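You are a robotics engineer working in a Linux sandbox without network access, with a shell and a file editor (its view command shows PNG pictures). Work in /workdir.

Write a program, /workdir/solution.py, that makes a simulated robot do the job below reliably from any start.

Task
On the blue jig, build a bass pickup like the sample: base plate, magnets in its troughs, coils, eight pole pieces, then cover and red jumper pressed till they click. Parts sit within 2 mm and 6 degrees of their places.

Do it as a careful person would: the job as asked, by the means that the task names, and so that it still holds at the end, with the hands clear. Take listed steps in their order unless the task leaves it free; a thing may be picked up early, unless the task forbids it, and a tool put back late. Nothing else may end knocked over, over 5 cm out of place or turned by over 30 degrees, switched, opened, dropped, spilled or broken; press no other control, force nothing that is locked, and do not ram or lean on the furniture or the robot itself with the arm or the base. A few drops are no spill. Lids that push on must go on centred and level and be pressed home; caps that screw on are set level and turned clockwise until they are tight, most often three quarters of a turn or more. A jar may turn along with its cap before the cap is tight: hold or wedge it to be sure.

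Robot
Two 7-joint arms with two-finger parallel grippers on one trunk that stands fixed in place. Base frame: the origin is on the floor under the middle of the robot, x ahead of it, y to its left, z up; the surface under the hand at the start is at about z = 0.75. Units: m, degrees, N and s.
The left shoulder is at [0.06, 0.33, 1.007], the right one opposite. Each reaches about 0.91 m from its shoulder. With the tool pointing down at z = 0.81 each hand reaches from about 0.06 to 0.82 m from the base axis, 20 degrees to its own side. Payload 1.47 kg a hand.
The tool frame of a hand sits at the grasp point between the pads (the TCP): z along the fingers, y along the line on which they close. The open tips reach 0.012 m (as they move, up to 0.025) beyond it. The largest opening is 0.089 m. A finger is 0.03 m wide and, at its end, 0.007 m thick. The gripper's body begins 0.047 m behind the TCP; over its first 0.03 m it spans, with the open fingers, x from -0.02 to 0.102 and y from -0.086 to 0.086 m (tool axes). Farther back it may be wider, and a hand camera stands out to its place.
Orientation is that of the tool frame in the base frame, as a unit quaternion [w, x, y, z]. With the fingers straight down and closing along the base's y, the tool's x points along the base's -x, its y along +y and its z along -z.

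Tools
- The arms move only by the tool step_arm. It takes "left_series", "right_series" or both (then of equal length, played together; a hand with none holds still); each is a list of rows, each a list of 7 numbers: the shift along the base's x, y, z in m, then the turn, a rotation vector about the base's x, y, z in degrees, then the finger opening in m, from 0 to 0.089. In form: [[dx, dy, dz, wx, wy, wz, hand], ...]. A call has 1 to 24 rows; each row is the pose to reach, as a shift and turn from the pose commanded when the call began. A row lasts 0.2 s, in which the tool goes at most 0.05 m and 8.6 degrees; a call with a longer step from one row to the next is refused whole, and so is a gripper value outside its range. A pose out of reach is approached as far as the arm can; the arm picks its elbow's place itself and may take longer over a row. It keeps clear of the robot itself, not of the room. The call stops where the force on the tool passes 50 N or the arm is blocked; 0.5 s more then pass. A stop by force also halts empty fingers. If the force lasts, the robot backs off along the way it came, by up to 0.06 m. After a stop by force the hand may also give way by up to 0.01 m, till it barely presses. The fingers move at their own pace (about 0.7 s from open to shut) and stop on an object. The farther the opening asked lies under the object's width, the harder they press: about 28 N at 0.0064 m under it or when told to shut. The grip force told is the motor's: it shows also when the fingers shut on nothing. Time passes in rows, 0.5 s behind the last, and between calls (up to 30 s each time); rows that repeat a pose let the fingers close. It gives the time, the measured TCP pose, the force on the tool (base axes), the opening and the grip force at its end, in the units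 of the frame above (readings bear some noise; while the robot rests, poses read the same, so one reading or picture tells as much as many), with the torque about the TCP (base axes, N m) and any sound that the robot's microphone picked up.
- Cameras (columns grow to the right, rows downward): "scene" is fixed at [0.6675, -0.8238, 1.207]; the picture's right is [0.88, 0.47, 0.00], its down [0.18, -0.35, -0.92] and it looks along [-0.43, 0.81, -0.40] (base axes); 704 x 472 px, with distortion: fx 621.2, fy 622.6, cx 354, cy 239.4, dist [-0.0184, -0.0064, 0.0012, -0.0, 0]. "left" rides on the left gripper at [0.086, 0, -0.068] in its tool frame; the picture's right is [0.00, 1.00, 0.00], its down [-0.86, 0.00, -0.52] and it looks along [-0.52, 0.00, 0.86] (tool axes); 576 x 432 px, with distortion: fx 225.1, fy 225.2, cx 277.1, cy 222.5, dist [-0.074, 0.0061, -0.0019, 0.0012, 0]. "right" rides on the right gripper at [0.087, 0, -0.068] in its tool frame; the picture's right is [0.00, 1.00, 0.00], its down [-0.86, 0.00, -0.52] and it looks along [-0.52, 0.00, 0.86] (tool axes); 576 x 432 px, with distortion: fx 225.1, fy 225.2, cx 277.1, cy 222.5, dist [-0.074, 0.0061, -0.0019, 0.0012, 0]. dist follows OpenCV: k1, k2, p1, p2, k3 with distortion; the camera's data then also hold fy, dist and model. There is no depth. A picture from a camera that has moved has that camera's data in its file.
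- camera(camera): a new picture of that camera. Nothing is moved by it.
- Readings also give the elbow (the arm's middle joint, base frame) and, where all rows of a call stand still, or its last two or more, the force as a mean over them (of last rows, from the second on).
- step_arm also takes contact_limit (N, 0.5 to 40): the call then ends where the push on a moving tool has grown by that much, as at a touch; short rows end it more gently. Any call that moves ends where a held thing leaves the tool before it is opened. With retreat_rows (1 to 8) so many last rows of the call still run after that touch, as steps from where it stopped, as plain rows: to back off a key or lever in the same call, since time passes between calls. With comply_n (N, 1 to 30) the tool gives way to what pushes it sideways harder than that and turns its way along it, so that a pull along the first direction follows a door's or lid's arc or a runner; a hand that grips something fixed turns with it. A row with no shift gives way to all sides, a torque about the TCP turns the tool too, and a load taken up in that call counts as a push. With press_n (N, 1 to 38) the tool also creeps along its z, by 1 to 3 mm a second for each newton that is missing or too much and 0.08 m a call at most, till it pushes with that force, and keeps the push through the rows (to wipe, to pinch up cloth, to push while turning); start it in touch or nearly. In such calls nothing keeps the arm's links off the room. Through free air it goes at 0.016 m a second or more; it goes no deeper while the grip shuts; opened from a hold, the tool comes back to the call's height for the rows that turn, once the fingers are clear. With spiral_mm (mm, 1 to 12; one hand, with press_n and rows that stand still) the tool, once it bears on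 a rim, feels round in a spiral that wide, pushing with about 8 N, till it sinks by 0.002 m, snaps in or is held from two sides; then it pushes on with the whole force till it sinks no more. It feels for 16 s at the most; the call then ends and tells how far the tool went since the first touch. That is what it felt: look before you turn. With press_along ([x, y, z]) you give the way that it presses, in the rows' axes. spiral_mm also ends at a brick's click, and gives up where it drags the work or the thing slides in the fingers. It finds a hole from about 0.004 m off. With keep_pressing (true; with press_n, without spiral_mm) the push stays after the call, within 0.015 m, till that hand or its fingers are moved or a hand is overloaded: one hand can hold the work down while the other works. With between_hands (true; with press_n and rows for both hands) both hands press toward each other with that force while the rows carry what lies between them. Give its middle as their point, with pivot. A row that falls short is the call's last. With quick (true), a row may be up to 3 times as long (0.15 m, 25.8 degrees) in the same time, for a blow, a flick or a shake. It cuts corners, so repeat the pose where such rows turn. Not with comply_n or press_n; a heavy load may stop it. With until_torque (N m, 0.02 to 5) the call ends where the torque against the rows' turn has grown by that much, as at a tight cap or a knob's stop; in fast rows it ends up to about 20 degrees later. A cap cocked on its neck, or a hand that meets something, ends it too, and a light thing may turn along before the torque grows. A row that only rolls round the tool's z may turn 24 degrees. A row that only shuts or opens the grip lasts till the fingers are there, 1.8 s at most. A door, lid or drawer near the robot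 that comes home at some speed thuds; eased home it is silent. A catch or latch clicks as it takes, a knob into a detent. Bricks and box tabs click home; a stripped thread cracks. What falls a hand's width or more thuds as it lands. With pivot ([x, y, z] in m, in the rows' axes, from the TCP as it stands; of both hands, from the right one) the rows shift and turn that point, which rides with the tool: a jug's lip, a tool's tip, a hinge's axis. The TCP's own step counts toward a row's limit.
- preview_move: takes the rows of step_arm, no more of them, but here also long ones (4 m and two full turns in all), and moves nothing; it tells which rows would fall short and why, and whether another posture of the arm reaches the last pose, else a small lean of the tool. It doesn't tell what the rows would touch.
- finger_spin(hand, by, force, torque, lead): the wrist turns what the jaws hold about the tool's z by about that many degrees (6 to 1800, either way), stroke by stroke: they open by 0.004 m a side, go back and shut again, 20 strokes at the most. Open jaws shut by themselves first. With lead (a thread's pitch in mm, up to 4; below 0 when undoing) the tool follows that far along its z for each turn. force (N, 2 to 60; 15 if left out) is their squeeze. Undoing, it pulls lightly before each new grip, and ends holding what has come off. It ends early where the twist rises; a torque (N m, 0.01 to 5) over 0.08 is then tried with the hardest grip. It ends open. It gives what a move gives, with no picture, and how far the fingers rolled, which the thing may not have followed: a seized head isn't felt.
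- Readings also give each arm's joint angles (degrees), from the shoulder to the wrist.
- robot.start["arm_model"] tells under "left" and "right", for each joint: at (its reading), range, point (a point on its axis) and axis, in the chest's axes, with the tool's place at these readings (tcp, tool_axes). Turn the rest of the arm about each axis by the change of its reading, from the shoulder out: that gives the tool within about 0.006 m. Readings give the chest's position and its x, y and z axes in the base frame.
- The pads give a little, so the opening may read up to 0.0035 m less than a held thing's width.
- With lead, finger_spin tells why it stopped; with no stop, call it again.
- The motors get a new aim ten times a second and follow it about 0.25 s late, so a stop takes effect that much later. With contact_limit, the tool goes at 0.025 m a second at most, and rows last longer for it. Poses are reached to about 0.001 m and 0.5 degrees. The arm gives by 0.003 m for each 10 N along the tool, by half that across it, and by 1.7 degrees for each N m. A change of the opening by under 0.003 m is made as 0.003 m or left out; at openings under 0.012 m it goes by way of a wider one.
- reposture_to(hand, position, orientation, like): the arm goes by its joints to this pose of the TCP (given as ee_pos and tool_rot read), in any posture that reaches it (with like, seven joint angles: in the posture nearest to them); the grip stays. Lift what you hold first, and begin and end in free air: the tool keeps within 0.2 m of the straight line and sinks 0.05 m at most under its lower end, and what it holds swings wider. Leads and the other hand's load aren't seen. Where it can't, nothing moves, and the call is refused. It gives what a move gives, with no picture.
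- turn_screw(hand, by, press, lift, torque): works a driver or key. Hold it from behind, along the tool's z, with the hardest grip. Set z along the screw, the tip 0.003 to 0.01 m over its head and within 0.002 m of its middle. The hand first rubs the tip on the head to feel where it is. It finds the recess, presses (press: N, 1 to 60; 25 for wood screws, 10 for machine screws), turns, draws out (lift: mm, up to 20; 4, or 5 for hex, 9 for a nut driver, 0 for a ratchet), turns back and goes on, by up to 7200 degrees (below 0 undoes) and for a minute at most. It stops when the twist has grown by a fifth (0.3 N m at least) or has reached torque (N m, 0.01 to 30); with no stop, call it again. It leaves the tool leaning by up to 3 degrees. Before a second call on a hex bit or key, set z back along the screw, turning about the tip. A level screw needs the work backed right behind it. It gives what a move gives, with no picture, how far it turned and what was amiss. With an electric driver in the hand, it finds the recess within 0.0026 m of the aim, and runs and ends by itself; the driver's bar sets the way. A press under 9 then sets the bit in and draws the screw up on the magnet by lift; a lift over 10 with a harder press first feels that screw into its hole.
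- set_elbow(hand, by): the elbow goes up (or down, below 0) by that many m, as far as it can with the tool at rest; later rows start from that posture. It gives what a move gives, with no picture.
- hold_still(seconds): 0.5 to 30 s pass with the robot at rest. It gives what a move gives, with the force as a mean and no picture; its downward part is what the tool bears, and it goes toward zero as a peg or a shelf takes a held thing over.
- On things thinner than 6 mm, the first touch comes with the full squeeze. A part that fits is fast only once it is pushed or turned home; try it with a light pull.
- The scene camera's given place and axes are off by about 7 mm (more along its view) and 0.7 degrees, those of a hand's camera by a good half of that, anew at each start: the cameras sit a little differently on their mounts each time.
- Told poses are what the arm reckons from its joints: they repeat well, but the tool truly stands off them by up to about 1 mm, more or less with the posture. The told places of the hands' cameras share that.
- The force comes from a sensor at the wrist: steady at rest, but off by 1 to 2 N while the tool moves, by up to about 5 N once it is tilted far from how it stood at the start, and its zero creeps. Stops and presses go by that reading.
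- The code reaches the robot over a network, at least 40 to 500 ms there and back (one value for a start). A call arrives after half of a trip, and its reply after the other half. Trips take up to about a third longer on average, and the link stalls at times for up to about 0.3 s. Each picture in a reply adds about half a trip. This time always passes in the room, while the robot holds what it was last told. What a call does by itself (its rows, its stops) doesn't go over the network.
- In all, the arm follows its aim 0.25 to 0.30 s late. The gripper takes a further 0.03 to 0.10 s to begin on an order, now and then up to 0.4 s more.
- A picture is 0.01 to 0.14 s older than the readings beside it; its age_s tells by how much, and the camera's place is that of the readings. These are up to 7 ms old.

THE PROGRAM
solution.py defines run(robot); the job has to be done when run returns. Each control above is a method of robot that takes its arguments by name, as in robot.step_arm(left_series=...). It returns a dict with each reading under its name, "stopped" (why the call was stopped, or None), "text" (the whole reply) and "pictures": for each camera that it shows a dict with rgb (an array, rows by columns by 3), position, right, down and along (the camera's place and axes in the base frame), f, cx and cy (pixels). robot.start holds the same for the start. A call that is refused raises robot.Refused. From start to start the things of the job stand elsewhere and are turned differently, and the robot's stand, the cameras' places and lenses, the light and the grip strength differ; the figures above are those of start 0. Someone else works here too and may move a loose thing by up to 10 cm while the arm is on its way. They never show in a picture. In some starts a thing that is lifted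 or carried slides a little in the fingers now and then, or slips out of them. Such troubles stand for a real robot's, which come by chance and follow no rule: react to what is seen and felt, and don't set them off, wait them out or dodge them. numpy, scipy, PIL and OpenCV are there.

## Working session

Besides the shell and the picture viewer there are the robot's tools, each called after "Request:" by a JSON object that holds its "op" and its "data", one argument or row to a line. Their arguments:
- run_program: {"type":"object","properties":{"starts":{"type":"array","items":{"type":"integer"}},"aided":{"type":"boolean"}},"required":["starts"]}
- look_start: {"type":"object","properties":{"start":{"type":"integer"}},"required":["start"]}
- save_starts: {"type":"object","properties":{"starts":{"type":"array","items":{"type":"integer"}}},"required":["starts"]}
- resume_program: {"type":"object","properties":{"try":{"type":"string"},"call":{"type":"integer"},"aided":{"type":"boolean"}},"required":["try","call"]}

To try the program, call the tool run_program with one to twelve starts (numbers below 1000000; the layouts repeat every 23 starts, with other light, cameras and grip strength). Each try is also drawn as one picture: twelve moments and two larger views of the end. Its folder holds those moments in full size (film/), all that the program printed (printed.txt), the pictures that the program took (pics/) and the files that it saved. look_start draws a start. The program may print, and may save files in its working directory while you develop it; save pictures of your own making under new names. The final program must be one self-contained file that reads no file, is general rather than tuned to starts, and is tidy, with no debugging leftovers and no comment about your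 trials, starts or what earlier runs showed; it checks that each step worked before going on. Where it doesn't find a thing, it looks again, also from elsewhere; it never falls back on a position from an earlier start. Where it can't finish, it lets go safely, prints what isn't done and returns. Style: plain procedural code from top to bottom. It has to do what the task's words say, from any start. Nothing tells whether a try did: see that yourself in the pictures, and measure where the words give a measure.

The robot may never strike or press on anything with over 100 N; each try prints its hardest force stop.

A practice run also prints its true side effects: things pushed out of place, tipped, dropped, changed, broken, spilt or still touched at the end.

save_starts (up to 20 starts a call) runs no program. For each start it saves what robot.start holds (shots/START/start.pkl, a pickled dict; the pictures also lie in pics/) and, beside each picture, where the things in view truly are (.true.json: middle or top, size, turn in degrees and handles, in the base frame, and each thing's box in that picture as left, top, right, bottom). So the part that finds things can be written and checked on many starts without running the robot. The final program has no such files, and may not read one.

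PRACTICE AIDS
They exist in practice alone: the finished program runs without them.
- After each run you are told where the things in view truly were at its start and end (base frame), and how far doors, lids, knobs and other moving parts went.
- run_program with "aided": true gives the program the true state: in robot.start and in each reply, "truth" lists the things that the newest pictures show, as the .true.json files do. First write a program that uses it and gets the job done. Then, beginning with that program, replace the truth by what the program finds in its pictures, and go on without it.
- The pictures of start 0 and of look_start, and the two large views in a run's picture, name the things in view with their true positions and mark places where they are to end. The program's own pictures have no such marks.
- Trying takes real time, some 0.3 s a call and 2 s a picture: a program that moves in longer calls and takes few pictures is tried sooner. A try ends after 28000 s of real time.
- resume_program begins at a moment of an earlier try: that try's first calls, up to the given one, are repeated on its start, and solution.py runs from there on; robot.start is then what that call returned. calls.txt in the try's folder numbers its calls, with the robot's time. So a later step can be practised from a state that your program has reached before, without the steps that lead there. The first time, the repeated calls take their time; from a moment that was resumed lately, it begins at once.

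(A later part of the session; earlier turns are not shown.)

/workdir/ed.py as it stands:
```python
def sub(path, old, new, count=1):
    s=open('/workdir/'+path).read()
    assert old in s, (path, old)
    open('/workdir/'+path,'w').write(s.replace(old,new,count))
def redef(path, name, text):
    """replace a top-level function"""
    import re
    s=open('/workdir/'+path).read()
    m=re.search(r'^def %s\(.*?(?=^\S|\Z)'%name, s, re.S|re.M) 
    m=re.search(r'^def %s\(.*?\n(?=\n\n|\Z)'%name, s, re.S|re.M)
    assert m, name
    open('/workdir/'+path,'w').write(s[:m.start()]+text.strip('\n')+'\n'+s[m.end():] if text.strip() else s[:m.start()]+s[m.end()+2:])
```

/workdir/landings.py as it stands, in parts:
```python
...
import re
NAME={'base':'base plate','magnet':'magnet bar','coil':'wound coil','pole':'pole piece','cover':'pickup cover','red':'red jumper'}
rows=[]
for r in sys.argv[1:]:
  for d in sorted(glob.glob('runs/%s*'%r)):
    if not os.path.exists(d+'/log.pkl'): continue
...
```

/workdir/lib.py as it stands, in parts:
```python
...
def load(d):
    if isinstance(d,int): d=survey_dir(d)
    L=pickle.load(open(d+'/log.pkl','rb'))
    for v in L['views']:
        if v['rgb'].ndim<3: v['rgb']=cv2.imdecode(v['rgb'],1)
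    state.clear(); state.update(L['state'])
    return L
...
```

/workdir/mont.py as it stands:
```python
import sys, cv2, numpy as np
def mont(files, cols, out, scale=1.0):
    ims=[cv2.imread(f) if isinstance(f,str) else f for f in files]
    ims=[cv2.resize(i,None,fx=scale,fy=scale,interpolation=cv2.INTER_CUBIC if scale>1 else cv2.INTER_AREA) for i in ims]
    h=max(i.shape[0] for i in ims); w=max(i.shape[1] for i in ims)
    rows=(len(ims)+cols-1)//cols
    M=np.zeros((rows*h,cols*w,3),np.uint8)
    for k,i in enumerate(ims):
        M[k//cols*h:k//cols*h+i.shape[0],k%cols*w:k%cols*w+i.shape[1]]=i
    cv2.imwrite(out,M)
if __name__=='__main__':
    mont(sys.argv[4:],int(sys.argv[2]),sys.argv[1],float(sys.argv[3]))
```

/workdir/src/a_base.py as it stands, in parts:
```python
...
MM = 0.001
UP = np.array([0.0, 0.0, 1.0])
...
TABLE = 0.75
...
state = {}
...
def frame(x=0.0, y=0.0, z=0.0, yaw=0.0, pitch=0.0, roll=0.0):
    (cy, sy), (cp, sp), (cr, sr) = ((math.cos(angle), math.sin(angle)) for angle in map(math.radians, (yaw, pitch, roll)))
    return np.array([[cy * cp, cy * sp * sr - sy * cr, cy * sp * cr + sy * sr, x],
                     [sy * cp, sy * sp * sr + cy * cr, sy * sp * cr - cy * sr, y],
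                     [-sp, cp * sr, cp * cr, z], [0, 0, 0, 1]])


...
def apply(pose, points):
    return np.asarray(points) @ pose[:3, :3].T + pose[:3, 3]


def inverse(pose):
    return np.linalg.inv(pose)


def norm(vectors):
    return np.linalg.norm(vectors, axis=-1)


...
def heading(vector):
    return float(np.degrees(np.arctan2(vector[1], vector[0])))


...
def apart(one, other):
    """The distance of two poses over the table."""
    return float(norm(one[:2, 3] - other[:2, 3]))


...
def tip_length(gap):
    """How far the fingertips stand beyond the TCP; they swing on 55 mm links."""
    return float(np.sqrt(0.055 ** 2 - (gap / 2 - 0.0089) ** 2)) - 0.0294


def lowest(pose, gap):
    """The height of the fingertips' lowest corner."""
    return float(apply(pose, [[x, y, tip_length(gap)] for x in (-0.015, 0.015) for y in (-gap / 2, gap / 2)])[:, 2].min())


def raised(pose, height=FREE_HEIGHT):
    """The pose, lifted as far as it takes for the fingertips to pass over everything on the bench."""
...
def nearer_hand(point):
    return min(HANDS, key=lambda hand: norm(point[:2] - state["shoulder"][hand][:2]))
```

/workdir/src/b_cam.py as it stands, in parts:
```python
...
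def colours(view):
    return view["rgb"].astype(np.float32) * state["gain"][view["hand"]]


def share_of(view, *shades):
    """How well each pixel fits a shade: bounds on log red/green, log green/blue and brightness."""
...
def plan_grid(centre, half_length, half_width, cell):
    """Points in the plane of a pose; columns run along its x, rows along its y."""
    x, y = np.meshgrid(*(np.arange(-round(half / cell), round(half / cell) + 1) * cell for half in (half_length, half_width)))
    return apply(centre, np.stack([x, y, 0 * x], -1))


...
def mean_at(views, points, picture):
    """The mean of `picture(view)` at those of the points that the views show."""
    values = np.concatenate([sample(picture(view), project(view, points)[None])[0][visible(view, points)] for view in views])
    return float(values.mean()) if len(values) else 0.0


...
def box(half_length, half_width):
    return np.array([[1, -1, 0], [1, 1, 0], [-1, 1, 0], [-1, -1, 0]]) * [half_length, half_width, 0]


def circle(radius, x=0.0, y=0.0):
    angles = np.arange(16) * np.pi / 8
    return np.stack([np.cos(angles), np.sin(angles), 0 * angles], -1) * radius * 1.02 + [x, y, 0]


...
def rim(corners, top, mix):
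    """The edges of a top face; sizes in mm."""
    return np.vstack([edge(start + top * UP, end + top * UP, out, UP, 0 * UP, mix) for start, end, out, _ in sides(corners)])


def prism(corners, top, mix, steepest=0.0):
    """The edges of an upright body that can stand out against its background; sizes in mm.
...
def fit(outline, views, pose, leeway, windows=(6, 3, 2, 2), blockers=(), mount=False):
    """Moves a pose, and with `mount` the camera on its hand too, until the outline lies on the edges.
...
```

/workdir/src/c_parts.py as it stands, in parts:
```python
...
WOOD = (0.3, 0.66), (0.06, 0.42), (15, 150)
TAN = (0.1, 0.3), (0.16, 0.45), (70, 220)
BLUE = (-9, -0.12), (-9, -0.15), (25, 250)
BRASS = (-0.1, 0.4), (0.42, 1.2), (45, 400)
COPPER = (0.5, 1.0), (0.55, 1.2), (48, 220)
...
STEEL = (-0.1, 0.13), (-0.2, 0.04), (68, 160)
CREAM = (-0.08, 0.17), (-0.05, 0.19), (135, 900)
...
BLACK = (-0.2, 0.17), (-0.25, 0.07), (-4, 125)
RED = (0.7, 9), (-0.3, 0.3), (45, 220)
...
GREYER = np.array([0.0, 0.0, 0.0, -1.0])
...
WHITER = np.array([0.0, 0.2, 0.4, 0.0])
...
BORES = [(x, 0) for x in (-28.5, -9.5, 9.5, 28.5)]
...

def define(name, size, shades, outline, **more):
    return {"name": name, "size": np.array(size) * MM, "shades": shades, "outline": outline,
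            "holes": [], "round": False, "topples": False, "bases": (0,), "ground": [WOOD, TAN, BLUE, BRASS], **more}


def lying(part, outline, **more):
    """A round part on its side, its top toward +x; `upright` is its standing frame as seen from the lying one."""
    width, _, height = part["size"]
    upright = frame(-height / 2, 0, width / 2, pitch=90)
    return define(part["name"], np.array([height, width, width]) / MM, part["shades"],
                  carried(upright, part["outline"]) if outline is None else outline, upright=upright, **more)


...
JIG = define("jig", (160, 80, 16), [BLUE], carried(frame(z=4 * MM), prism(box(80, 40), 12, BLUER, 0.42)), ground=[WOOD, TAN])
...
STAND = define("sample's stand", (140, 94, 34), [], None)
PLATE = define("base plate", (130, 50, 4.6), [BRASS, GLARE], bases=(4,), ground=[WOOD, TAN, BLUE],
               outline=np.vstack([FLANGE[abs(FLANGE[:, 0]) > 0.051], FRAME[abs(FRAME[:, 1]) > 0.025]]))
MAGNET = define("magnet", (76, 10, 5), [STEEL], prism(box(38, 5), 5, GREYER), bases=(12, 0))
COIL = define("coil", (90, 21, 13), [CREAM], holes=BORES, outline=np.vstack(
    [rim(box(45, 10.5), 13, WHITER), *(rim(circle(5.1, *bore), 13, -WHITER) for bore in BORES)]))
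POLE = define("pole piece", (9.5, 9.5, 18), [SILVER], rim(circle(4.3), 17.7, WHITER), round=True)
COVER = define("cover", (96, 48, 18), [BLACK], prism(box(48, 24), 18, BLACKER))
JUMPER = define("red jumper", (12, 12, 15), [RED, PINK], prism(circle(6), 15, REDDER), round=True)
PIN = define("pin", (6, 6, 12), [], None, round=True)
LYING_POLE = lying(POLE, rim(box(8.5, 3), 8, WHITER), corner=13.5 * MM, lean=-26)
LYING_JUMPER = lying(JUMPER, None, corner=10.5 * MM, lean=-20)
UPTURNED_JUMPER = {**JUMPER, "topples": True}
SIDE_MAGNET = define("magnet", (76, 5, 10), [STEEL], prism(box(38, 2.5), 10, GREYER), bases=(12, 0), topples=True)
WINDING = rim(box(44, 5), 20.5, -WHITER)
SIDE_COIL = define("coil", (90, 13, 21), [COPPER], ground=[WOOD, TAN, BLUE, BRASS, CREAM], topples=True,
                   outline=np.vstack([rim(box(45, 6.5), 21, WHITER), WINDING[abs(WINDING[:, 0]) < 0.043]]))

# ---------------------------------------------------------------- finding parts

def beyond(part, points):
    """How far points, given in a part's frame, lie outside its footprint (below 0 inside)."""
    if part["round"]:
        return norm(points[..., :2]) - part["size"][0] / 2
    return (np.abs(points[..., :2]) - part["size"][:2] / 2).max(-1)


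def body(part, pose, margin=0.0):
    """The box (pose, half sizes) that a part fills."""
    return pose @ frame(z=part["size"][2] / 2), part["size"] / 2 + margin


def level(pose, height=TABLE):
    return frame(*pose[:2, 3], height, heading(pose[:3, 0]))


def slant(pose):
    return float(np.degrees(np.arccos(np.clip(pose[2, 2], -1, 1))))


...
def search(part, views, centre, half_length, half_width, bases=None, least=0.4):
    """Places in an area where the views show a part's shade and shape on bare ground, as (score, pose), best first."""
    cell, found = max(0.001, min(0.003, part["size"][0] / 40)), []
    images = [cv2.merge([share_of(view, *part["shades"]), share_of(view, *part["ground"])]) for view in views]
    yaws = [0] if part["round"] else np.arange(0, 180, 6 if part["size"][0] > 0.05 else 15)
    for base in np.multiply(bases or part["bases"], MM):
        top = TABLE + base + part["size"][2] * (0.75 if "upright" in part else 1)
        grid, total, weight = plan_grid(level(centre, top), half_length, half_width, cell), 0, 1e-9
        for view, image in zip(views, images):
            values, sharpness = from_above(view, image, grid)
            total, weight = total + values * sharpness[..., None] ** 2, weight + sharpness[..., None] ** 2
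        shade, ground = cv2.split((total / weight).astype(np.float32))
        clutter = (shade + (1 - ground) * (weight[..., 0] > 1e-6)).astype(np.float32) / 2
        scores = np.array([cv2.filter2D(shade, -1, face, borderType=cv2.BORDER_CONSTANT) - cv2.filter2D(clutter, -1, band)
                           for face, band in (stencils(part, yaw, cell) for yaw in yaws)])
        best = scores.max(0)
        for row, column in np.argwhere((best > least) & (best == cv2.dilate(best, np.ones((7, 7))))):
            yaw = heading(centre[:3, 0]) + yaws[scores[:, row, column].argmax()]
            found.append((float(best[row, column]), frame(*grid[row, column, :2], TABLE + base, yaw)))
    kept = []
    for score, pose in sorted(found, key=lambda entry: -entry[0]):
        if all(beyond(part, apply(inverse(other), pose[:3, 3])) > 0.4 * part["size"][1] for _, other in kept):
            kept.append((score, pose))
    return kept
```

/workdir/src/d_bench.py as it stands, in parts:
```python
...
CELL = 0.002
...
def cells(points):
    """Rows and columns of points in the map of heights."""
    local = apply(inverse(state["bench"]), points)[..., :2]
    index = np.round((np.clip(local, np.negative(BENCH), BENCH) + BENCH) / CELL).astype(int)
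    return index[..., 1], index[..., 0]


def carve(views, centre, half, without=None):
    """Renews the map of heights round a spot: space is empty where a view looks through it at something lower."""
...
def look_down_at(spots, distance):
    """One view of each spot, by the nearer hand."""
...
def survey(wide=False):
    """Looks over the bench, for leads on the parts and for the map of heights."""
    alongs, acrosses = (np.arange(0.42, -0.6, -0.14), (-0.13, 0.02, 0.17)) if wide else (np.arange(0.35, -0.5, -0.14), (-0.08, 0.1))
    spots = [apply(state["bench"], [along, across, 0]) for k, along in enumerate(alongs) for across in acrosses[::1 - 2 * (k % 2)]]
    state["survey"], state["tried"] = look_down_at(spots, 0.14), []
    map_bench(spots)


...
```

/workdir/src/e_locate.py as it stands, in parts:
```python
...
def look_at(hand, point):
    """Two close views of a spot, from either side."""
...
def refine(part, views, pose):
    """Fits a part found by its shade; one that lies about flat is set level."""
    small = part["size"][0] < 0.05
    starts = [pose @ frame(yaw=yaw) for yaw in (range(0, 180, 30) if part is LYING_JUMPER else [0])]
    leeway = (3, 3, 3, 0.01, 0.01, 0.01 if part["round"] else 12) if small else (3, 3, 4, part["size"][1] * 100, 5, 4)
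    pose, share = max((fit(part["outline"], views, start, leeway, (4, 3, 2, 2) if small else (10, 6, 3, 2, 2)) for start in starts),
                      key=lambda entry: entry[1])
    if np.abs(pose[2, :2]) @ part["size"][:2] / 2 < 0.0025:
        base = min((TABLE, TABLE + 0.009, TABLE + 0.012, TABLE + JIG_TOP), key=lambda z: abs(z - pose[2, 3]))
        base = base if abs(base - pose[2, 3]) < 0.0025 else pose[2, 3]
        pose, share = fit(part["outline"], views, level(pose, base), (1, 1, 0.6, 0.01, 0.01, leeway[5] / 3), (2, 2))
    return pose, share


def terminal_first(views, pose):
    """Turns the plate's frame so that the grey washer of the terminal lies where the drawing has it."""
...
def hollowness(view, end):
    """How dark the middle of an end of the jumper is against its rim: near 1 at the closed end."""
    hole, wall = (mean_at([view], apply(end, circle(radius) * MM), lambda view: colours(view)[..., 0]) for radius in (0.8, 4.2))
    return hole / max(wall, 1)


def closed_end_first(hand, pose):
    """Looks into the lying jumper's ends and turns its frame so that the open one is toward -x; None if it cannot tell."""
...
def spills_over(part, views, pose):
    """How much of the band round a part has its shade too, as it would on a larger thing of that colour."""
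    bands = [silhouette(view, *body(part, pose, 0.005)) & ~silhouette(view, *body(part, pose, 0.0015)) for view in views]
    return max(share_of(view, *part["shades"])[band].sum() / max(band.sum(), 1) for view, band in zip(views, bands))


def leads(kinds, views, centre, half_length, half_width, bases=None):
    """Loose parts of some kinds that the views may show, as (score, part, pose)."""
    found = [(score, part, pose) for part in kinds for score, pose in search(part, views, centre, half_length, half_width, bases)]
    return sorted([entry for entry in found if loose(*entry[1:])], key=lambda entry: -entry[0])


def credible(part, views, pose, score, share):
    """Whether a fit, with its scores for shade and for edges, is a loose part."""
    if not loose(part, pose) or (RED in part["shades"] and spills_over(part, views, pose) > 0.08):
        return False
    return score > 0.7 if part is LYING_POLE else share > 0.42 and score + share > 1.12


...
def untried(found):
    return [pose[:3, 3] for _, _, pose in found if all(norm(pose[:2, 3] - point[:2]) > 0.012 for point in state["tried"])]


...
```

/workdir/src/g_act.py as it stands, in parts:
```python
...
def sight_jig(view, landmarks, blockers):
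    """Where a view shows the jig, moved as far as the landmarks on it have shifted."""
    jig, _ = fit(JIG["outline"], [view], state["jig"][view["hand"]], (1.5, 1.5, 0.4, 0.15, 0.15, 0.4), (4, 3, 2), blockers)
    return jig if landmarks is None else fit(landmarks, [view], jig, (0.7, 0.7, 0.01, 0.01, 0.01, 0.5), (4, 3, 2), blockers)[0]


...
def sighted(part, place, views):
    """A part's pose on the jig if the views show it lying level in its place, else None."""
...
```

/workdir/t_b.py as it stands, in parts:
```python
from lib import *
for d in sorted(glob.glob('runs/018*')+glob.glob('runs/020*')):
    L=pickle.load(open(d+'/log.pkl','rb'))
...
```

View /workdir/v/a.png

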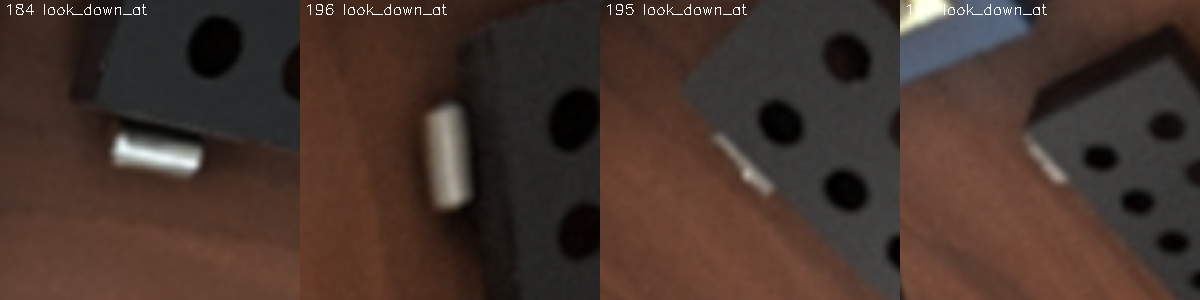

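```bash
cd /workdir && python3 - <<'E'
from ed import *
sub('src/c_parts.py','''GLARE = ''','''SHINY_COPPER = (0.2, 0.6), (0.26, 0.7), (150, 290)
GLARE = ''')
sub('src/c_parts.py','(90, 13, 21), [COPPER],','(90, 13, 21), [COPPER, SHINY_COPPER, GLARE],')
sub('src/c_parts.py','(76, 5, 10), [STEEL],','(76, 5, 10), [STEEL, BLACK],')
E
cat > t_case.py <<'E'
"""t_case.py RUN start:view:kind ... : leads and fits of one inspect"""
from lib import *
import lib, re
KINDS={'base':[PLATE],'magnet':[MAGNET,SIDE_MAGNET],'coil':[COIL,SIDE_COIL],'pole':[POLE,LYING_POLE],'cover':[COVER],'red':[JUMPER,LYING_JUMPER]}
BY={k:v for k,v in vars(lib).items() if isinstance(v,dict) and 'shades' in v}
def nameof(p): return [k for k,v in BY.items() if v is p][0]
def restore(run,k,n):
    d='runs/%s_start%s'%(run,k); L=load(d); snap=0; point=None
    for l in open(d+'/trace.txt'):
        w=l.split()
        if int(w[1][1:])>n: break
        if w[2]=='SNAP' and int(w[1][1:])<n: snap=int(w[3])
        if w[2]=='inspect': point=np.array(re.search(r'\[(.*?)\]',l).group(1).split(),float)/1000
    S=pickle.loads(L['snaps'][snap]['state']); state.update(S); state['fixtures']=[(BY[p],a,b) for p,a,b in S['fixtures']]; state['missed']=[]; state['failed']=[]; state['tried']=[]
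    return L,point
if __name__=='__main__':
  for a in sys.argv[2:]:
    k,n,name=a.split(':'); n=int(n); L,point=restore(sys.argv[1],k,n); views=L['views'][n-1:n+1]; kinds=KINDS[name]
    reach=0.05+kinds[0]['size'][0]
    bases=(0,6,12,17,22,28,36) if beyond(JIG,apply(inverse(state['bench']),point))<0.05 else (0,6,12)
    print(a,np.round(point*1000))
    for score,part,pose in leads(kinds,views,frame(*point),reach,reach,bases)[:3]:
        p,sh=refine(part,views,pose)
        print('   %.2f'%score,nameof(part),np.round(pose[:3,3]*1000),'->',np.round(p[:3,3]*1000),'yaw %.0f slant %.0f share %.2f'%(heading(p[:3,0]),slant(p),sh),credible(part,views,p,score,sh))
E
python3 t_case.py 022 23:88:coil 34:91:coil 37:47:magnet 36:93:coil 45:103:coil 29:115:coil 44:164:cover 44:170:cover 39:149:cover 39:161:cover
```

```text
23:88:coil [455. -45. 750.]
   0.52 COIL [450. -36. 772.] -> [453. -36. 774.] yaw 91 slant 0 share 0.85 True
   0.49 SIDE_COIL [586. -32. 750.] -> [584. -31. 750.] yaw 81 slant 0 share 0.28 False
34:91:coil [636. 231. 752.]
   0.75 COIL [582. 280. 750.] -> [582. 281. 750.] yaw 14 slant 0 share 1.00 True
   0.56 SIDE_COIL [634. 220. 750.] -> [634. 221. 752.] yaw -1 slant 3 share 0.93 True
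37:47:magnet [649.  88. 750.]
   0.62 SIDE_MAGNET [653.  78. 772.] -> [652.  78. 772.] yaw 51 slant 0 share 0.46 False
   0.56 SIDE_MAGNET [647.  80. 762.] -> [651.  79. 770.] yaw 50 slant 0 share 0.46 False
   0.53 SIDE_MAGNET [643.  -1. 750.] -> [645.  -1. 749.] yaw 42 slant 10 share 0.31 False
36:93:coil [679. -22. 750.]
   0.68 SIDE_COIL [634.  52. 750.] -> [634.  52. 750.] yaw 49 slant 0 share 0.92 True
   0.50 SIDE_COIL [648.  48. 772.] -> [644.  47. 766.] yaw 49 slant 0 share 0.10 False
   0.50 SIDE_COIL [ 780. -116.  750.] -> [ 779. -124.  745.] yaw 36 slant 0 share 0.32 False
45:103:coil [639.  95. 750.]
   0.68 SIDE_COIL [641.  97. 750.] -> [640.  96. 751.] yaw 15 slant 0 share 0.95 True
29:115:coil [660.  -2. 750.]
   0.53 SIDE_COIL [656.  -2. 750.] -> [655.  -3. 750.] yaw 84 slant 0 share 0.98 True
44:164:cover [716. -95. 750.]
   0.63 COVER [762. -97. 767.] -> [ 759. -100.  770.] yaw 90 slant 0 share 0.35 False
44:170:cover [ 759. -100.  750.]
   0.63 COVER [ 766. -100.  772.] -> [ 760. -101.  771.] yaw 90 slant 0 share 0.38 False
39:149:cover [592. -80. 750.]
   0.51 COVER [ 573. -114.  750.] -> [ 574. -115.  748.] yaw 46 slant 3 share 0.36 False
39:161:cover [ 538. -143.  750.]
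   0.75 COVER [ 545. -136.  762.] -> [ 547. -135.  763.] yaw 47 slant 7 share 0.38 False
```

```bash
cd /workdir && cat > t_over.py <<'E'
"""statistics for look_over: every pair of views of the jig in some runs, every slot, against the truth"""
from t_case import *
import collections
out=collections.defaultdict(list)
for d in sorted(glob.glob('runs/020*')+glob.glob('runs/022*'))[int(sys.argv[1])::2]:
    L=load(d); jigs=state['jig']; state['bench']=bench=level((jigs['left']+jigs['right'])/2)
    done=L['snaps'][-1]['done']
    if not done: continue
    plate=done[0]
    pairs=sorted({tuple(f[1]) for f in L['fits'] if f[0]=='sighted'})
    for ns in pairs:
        views=[L['views'][n] for n in ns]; jig=jigs[views[0]['hand']]
        views=[{**v,'told':jig@inverse(sight_jig(v,None,()))@v['told']} for v in views]
        T=[t for n in ns for t in L['truth'][n]]
        def there(name,place,h): 
            c=apply(jig@place,[0,0,h/2]); return any(name in t['name'] and norm(np.subtract(t['centre'],c))<0.0045 for t in T)
        if there('cover',plate@frame(z=0.0046),0.018): continue
        cp=[plate@frame(0,y*MM,7*MM) for y in (11.5,-11.5)]; cin=[there('coil',p,0.013) for p in cp]
        for k,y in enumerate((11.25,-11.25)):
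            p=plate@frame(0,y*MM,2*MM)
            if not cin[k]:
                B=[body(COIL,jig@q,0.001) for q,c in zip(cp,cin) if c]
                pose,sh=fit(MAGNET['outline'],views,jig@p,(2,2,2,1,2,2),(5,3,2,2),B)
                out['magnet',there('magnet',p,0.005),any(cin)].append((sh,sighted(MAGNET,p,views) is not None))
            if len(done)>3+k:
              for x,_ in BORES:
                q=done[3+k]@frame(x*MM)
                if cin[k]:
                    top=apply(jig@q,(circle(2)+18*UP)*MM)
                    vals=[mean_at([v],top,lambda v: colours(v)[...,2]) for v in views]
                    out['pole',there('pole',q,0.018)].append((min(vals),max(vals),np.mean(vals)))
            if cin[k]: out['coil',any('pole' in t['name'] and t['centre'][2]>0.775 for t in T)].append((0,sighted(COIL,cp[k],views) is not None))
for k,v in sorted(out.items(),key=str):
    v=np.array(v,float); print(k,len(v),[np.round(np.percentile(c,[0,3,50,97,100]),2).tolist() if c.max()!=1 or len(set(c))>2 else '%d ok'%c.sum() for c in v.T])
E
python3 t_over.py 0 > /tmp/o0 2>&1 & python3 t_over.py 1 >/tmp/o1 2>&1; wait; tail -n 12 /tmp/o0 /tmp/o1 | cut -c1-220
```

```text
==> /tmp/o0 <==
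('coil', False) 26 [[0.0, 0.0, 0.0, 0.0, 0.0], '26 ok']
('coil', True) 14 [[0.0, 0.0, 0.0, 0.0, 0.0], '14 ok']
('magnet', False, False) 36 [[0.2, 0.21, 0.32, 0.54, 0.59], '5 ok']
('magnet', True, False) 36 [[0.44, 0.46, 0.7, 0.99, 1.0], '36 ok']
('magnet', True, True) 12 [[0.67, 0.67, 0.84, 1.0, 1.0], '11 ok']
('pole', False) 104 [[8.52, 10.32, 40.59, 122.56, 131.45], [13.65, 17.18, 68.09, 137.45, 146.06], [11.09, 14.29, 57.29, 132.56, 137.85]]
('pole', True) 56 [[118.02, 133.01, 173.81, 240.7, 267.83], [184.56, 216.95, 312.19, 374.13, 376.24], [168.7, 192.4, 242.75, 289.2, 318.78]]

==> /tmp/o1 <==
('coil', False) 27 [[0.0, 0.0, 0.0, 0.0, 0.0], '27 ok']
('coil', True) 14 [[0.0, 0.0, 0.0, 0.0, 0.0], '14 ok']
('magnet', False, False) 33 [[0.2, 0.21, 0.34, 0.48, 0.49], '4 ok']
('magnet', True, False) 31 [[0.42, 0.42, 0.65, 0.99, 1.0], '31 ok']
('magnet', True, True) 11 [[0.71, 0.71, 0.79, 0.99, 0.99], '7 ok']
('pole', False) 108 [[7.78, 8.52, 28.86, 94.06, 100.92], [12.77, 16.48, 54.38, 120.81, 141.26], [11.82, 13.88, 41.38, 101.85, 110.29]]
('pole', True) 56 [[123.83, 134.03, 182.53, 228.19, 232.4], [206.33, 230.79, 308.6, 361.75, 364.9], [199.03, 204.54, 242.75, 287.37, 288.17]]
```

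```bash
cd /workdir && python3 - <<'E'
s=open('t_over.py').read()
s=s.replace("out['magnet',there('magnet',p,0.005),any(cin)].append((sh,sighted(MAGNET,p,views) is not None))","""pts=apply(jig@p,[[x,0,0.005] for x in np.linspace(-0.033,0.033,23)])
                vals=[mean_at([v],pts,lambda v: share_of(v,STEEL,BLACK)) for v in views]; v2=[mean_at([v],pts,lambda v: share_of(v,STEEL)) for v in views]
                out['magnet',there('magnet',p,0.005),any(cin)].append((min(vals),max(vals),max(v2)))""")
s=s.replace("pose,sh=fit(MAGNET","#pose,sh=fit(MAGNET").replace("(circle(2)+18*UP)","(circle(1)+13.5*UP)").replace("if cin[k]: out['coil'","if 0: out['coil'")
open('t_over.py','w').write(s)
E
python3 t_over.py 0 > /tmp/o0 2>&1 & python3 t_over.py 1 >/tmp/o1 2>&1; wait; tail -n 12 /tmp/o0 /tmp/o1 | cut -c1-220
```

```text
==> /tmp/o0 <==
('magnet', False, False) 36 [[0.0, 0.0, 0.0, 0.0, 0.0], [0.0, 0.0, 0.0, 0.0, 0.0], [0.0, 0.0, 0.0, 0.0, 0.0]]
('magnet', True, False) 36 [[0.41, 0.5, 1.0, 1.0, 1.0], '36 ok', [1.0, 1.0, 1.0, 1.0, 1.0]]
('magnet', True, True) 12 [[0.92, 0.94, 1.0, 1.0, 1.0], '11 ok', [0.83, 0.89, 1.0, 1.0, 1.0]]
('pole', False) 104 [[0.46, 0.63, 2.76, 7.86, 10.65], [0.63, 1.62, 5.32, 13.38, 14.11], [0.54, 1.27, 3.96, 9.32, 11.84]]
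('pole', True) 56 [[121.53, 129.91, 166.19, 274.67, 289.31], [148.54, 153.58, 232.07, 338.52, 343.99], [138.61, 143.25, 199.96, 296.16, 310.37]]

==> /tmp/o1 <==
('magnet', False, False) 33 [[0.0, 0.0, 0.0, 0.0, 0.1], [0.0, 0.0, 0.0, 0.02, 0.39], [0.0, 0.0, 0.0, 0.0, 0.05]]
('magnet', True, False) 31 [[0.53, 0.62, 1.0, 1.0, 1.0], '31 ok', '31 ok']
('magnet', True, True) 11 [[0.95, 0.95, 1.0, 1.0, 1.0], '11 ok', '11 ok']
('pole', False) 108 [[0.47, 0.76, 2.84, 8.07, 9.45], [2.16, 2.39, 6.14, 13.04, 13.73], [1.57, 1.86, 4.71, 10.21, 10.79]]
('pole', True) 56 [[125.44, 138.15, 185.19, 257.1, 279.42], [147.38, 154.49, 259.41, 327.55, 332.01], [140.85, 149.88, 224.33, 281.75, 286.75]]
```

```bash
cd /workdir && cp -r src src_022 && python3 - <<'E'
from ed import *
import re
# ---------------- base
redef('src/a_base.py','lowest','''
def lowest(pose, gap):
    """The height of the fingertips' lowest corner."""
    corners = [[x, side * (gap / 2 + 0.007), tip_length(gap)] for x in (-0.015, 0.015) for side in (-1, 1)]
    return float(apply(pose, corners)[:, 2].min())
''')
# ---------------- parts
s=open('src/c_parts.py').read()
s=s.replace('''"holes": [], "round": False, "topples": False, "bases"''','''"holes": [], "round": False, "righting": None, "bases"''')
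s=s.replace('''def define(name, size, shades, outline, **more):
''','''def define(name, size, shades, outline, **more):
    """A kind of part. One with a wrong side down has a `righting`: the grip that takes it (tilt, floor, inset; see
    `grip_on`), and the tilt and roll of the hand that lets it go, so that it tips onto the next side."""
''')
a=s.index('LYING_POLE = '); b=s.index('\n\n# ---------------------------------------------------------------- finding parts')
s=s[:a]+'''LYING_POLE = lying(POLE, rim(box(8.5, 3), 8, WHITER), righting=((55, MM, 4.5 * MM), -26, 0))
LYING_JUMPER = lying(JUMPER, None, righting=((55, MM, 3 * MM), -20, 0))
UPTURNED_JUMPER = {**JUMPER, "righting": ((-10, 3 * MM, 6 * MM), 50, 0)}
SIDE_MAGNET = define("magnet", (76, 5, 10), [STEEL, BLACK], prism(box(38, 2.5), 10, GREYER), bases=(12, 0),
                     righting=((0, 3.5 * MM), 0, 40))
WINDING = rim(box(44, 5), 20.5, -WHITER)
SIDE_COIL = define("coil", (90, 13, 21), [COPPER, SHINY_COPPER, GLARE], ground=[WOOD, TAN, BLUE, BRASS, CREAM],
                   outline=np.vstack([rim(box(45, 6.5), 21, WHITER), WINDING[abs(WINDING[:, 0]) < 0.043]]),
                   righting=((0, 10 * MM), 0, 40))
'''+s[b:]
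open('src/c_parts.py','w').write(s)

# ---------------- locate
redef('src/e_locate.py','loose','''
def misses_at(pose):
    """How often the hand has come away empty from a place."""
    return sum(apart(pose, other) < 0.008 for other in state["missed"])


def on_jig(point):
    return beyond(JIG, apply(inverse(state["bench"]), point)) < 0.012


def loose(part, pose):
    """Whether a sighting is none of the things that stay where they are, nor one that the hand has missed time and again."""
    for fixture, place, _ in state["fixtures"]:
        inside = beyond(fixture, apply(inverse(place), pose[:3, 3])) < 0
        if fixture["name"] == part["name"]:
            if inside and (is_small(part) or abs(pose[:3, 0] @ place[:3, 0]) > 0.99):
                return False
        elif inside and (fixture is STAND or (fixture is PIN and is_small(part))):
            return False
    return misses_at(pose) < 3
''')
sub('src/c_parts.py','''def beyond(part, points):''','''def is_small(part):
    return bool(part["size"][0] < 0.05)


def beyond(part, points):''')
sub('src/c_parts.py','6 if part["size"][0] > 0.05 else 15','15 if is_small(part) else 6')
sub('src/e_locate.py','''    small = part["size"][0] < 0.05
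''','''    small = is_small(part)
''')
redef('src/e_locate.py','credible','''
def credibility(part, views, pose, score, share):
    """Rates a fit by its scores for shade and for edges: 2 for a loose part whose pose is known, 1 for one that
    seems to lean on something, 0 for anything else."""
    if not loose(part, pose) or (part["shades"][0] is RED and spills_over(part, views, pose) > 0.08):
        return 0
    if part is LYING_POLE:
        return 2 * (score > 0.7)
    if share > 0.42 and score + share > 1.12 and slant(pose) < 25:
        return 2
    return int(not is_small(part) and score > 0.55 and score + share > 0.95)


def best_sighting(kinds, views, point, lost):
    """The likeliest loose part round a spot, as (kind, pose, whether the pose is sure), or None.

    An unsure one counts only near the place where a part was `lost`; on the jig, where it is in the way, it comes first.
    """
    reach, ranked = 0.05 + kinds[0]["size"][0], []
    bases = (0, 6, 12, 17, 22, 28, 36) if beyond(JIG, apply(inverse(state["bench"]), point)) < 0.05 else (0, 6, 12)
    for score, part, pose in leads(kinds, views, frame(*point), reach, reach, bases if len(views) > 1 else None)[:4]:
        pose, share = refine(part, views, pose)
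        rating = credibility(part, views, pose, score, share)
        if rating == 2 or (rating and lost is not None and norm(pose[:2, 3] - lost[:2]) < 0.13):
            merit = score + (0.7 if part is LYING_POLE else share) - 6 * norm(pose[:2, 3] - point[:2])
            ranked.append(((on_jig(pose[:3, 3]), rating, merit), part, pose, rating == 2))
    return max(ranked, key=lambda entry: entry[0])[1:] if ranked else None
''')
redef('src/e_locate.py','inspect','''
def inspect(kinds, point, lost):
    """Looks closely at a spot; a small part may show from one side only. Returns what `best_sighting` does."""
    hand = nearer_hand(point)
    views = look_at(hand, point)
    state["tried"].append(point)
    groups = [views] + [[view] for view in views] * is_small(kinds[0])
    found = next(filter(None, (best_sighting(kinds, group, point, lost) for group in groups)), None)
    if found is None:
        carve(views, point, 0.1)
        return None
    part, pose, sure = found
    state["tried"].append(pose[:3, 3])
    carve(views, pose[:3, 3], 0.1, without=body(part, pose @ frame(z=0.002 * (part is PLATE)), 0.002))
    underside = plan_grid(pose, *(part["size"][:2] / 2 - 0.002), CELL / 2)
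    state["heights"][cells(underside)] = np.where(underside[..., 2] > TABLE + 0.004, underside[..., 2] - TABLE, 0)
    if part is PLATE:
        pose = terminal_first(views, pose)
    if part is JUMPER and max(hollowness(view, pose @ frame(z=part["size"][2])) for view in views) < 0.7:
        part = UPTURNED_JUMPER
    if part is LYING_JUMPER:
        pose = closed_end_first(hand, pose)
    return None if pose is None else (part, pose, sure)
''')
redef('src/e_locate.py','locate','''
def survey_leads(kinds, surveys):
    """The spots that are worth a close look; the more surveys it has taken, the fainter they may be."""
    found = leads(kinds, state["survey"], state["bench"], *((0.58, 0.27) if surveys else (0.49, 0.205)))
    spots = untried([entry for entry in found if entry[0] > 0.66 - 0.1 * surveys])[:3]
    if surveys and is_small(kinds[0]):
        found = [entry for view in state["survey"] for entry in leads(kinds, [view], view["tool"], 0.13, 0.13)]
        spots += untried(sorted([entry for entry in found if entry[0] > 0.7], key=lambda entry: -entry[0]))[:12]
    return spots


def locate(kinds, lost):
    """Finds a loose part: where it was last seen, if it was, then round about, then by new looks over the whole bench."""
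    for surveys in range(3):
        if surveys:
            survey(wide=surveys > 1)
        first = [lost] * (lost is not None and not surveys)
        for point in first + survey_leads(kinds, surveys):
            if point is not lost and not untried([(0, None, frame(*point))]):
                continue
            result = inspect(kinds, point, lost)
            if result is None and not surveys:
                spots = [point + [x, y, 0] for x, y in ((-0.05, -0.07), (0.06, -0.07), (0.06, 0.07), (-0.05, 0.07))]
                around = untried(leads(kinds, look_down_at(spots, 0.14), frame(*point), 0.2, 0.2))
                result = inspect(kinds, around[0], lost) if around else None
            if result is not None:
                return result
    return None
''')
E
cat > t_all.py <<'E'
"""t_all.py RUNGLOB part [shard]: best_sighting on every close pair of views, for one kind, against the truth"""
from t_case import *
NAME={'base':'base plate','magnet':'magnet bar','coil':'wound coil','pole':'pole piece','cover':'pickup cover','red':'red jumper'}
name=sys.argv[2]; kinds=KINDS[name]; tot=0; hit=0
for d in sorted(glob.glob('runs/%s*'%sys.argv[1])):
    L=load(d); snap=0; out=[]
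    for l in open(d+'/trace.txt'):
        w=l.split()
        if w[2]=='SNAP': snap=int(w[3])
        if w[2]!='inspect' or w[3]!=name: continue
        last=int(w[1][1:])
        while L['views'][last]['tag']!='look_at': last-=1
        views=L['views'][last-1:last+1]
        S=pickle.loads(L['snaps'][snap]['state']); state.update(S); old=state['bench']; state['bench']=level((S['jig']['left']+S['jig']['right'])/2)
        state['fixtures']=[(BY[p],a if p=='STAND' else state['bench']@inverse(old)@a,b) for p,a,b in S['fixtures']]; state['missed']=[]
        point=np.array(re.search(r'\[(.*?)\]',l).group(1).split(),float)/1000
        groups=[views]+[[v] for v in views]*is_small(kinds[0])
        g,r=next(((i,r) for i,gr in enumerate(groups) if (r:=best_sighting(kinds,gr,point,point))),(0,None))
        T=[t for n in (last-1,last) for t in L['truth'][n] if t['name']==NAME[name] and loose(kinds[0],frame(*t['centre'],t['yaw']))]
        tot+=1
        if r is None:
            near=[t for t in T if norm(np.subtract(t['centre'],point)[:2])<0.04+kinds[0]['size'][0]/2]
            if near: out.append('v%d MISS t%d'%(last,near[0]['tilt']))
            continue
        c=apply(r[1],[0,0,r[0]['size'][2]/2]); t=min(T,key=lambda t:norm(np.subtract(t['centre'],c)),default=None)
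        e=99 if t is None else norm(np.subtract(t['centre'],c)[:2])*1000
        wrong=t is not None and (r[0]['righting'] is not None)!=(45<t['tilt']<135)
        if e>4.5 or not r[2] or g or wrong: out.append('v%d %s %s g%d e%.0f t%s'%(last,nameof(r[0]),'sure' if r[2] else 'vague',g,e,t and t['tilt']))
        else: hit+=1
    if out: print(d[5:].replace('_start','/'),'; '.join(out),flush=True)
print(name,hit,'of',tot,'plain hits')
E
(for p in base magnet coil; do python3 t_all.py 022 $p; done 2>&1 | cut -c1-260 > /tmp/o0) & (for p in pole cover red; do python3 t_all.py 022 $p; done 2>&1 | cut -c1-260 > /tmp/o1); wait; tail -n 25 /tmp/o0 /tmp/o1
```

```text
==> /tmp/o0 <==
base 43 of 43 plain hits
022/23 v52 SIDE_MAGNET sure g0 e107 t0; v55 SIDE_MAGNET vague g0 e110 t180; v58 SIDE_MAGNET sure g0 e95 t180; v61 SIDE_MAGNET sure g0 e92 t180; v70 SIDE_MAGNET sure g0 e97 t14
022/29 v58 SIDE_MAGNET sure g0 e75 t0; v61 SIDE_MAGNET sure g0 e41 t0; v64 SIDE_MAGNET sure g0 e115 t0; v67 SIDE_MAGNET sure g0 e77 t0
022/34 v49 SIDE_MAGNET sure g0 e39 t0; v65 SIDE_MAGNET sure g0 e114 t0; v74 SIDE_MAGNET sure g0 e114 t0; v77 SIDE_MAGNET sure g0 e76 t0
022/37 v47 SIDE_MAGNET vague g0 e5 t70; v60 SIDE_MAGNET vague g0 e2 t71
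022/45 v53 SIDE_MAGNET vague g0 e75 t0
magnet 39 of 55 plain hits
coil 73 of 73 plain hits

==> /tmp/o1 <==
022/35 v143 POLE sure g0 e20 t0
022/44 v143 POLE sure g0 e17 t90
pole 47 of 56 plain hits
022/39 v149 MISS t23; v161 COVER vague g0 e9 t10; v181 COVER vague g0 e9 t10; v207 COVER vague g0 e9 t10
022/44 v164 COVER vague g0 e1 t43; v170 COVER vague g0 e1 t43; v186 COVER vague g0 e1 t43; v212 COVER vague g0 e1 t43
cover 4 of 12 plain hits
red 4 of 4 plain hits
```

```bash
cd /workdir && ls && wc -l src/*.py dev.py
```

```text
__pycache__
build.sh
dev.py
ed.py
exp_grip.py
fails.py
keep_020_dev.py
landings.py
lib.py
lib0.py
mont.py
pics
runs
shots
show.py
slips.py
solution.py
src
src_022
src_old
st.py
start0
sv.py
sv2.py
t2.py
t_all.py
t_an.py
t_b.py
t_ba.py
t_begin.py
t_case.py
t_col.py
t_cu.py
t_dbg.py
t_det.py
t_dim.py
t_dim2.py
t_dim3.py
t_dim4.py
t_dim5.py
t_dim6.py
t_jig.py
t_map.py
t_mos.py
t_over.py
t_pl.py
t_plan.py
t_pv.py
t_rect.py
t_red.py
t_replay.py
t_side.py
t_sing.py
t_survey.py
tr.sh
v
vis0.py
zoom.py
  257 src/a_base.py
  216 src/b_cam.py
  133 src/c_parts.py
  113 src/d_bench.py
  190 src/e_locate.py
  242 src/f_plan.py
  287 src/g_act.py
   96 src/h_main.py
  130 dev.py
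 1664 total
```

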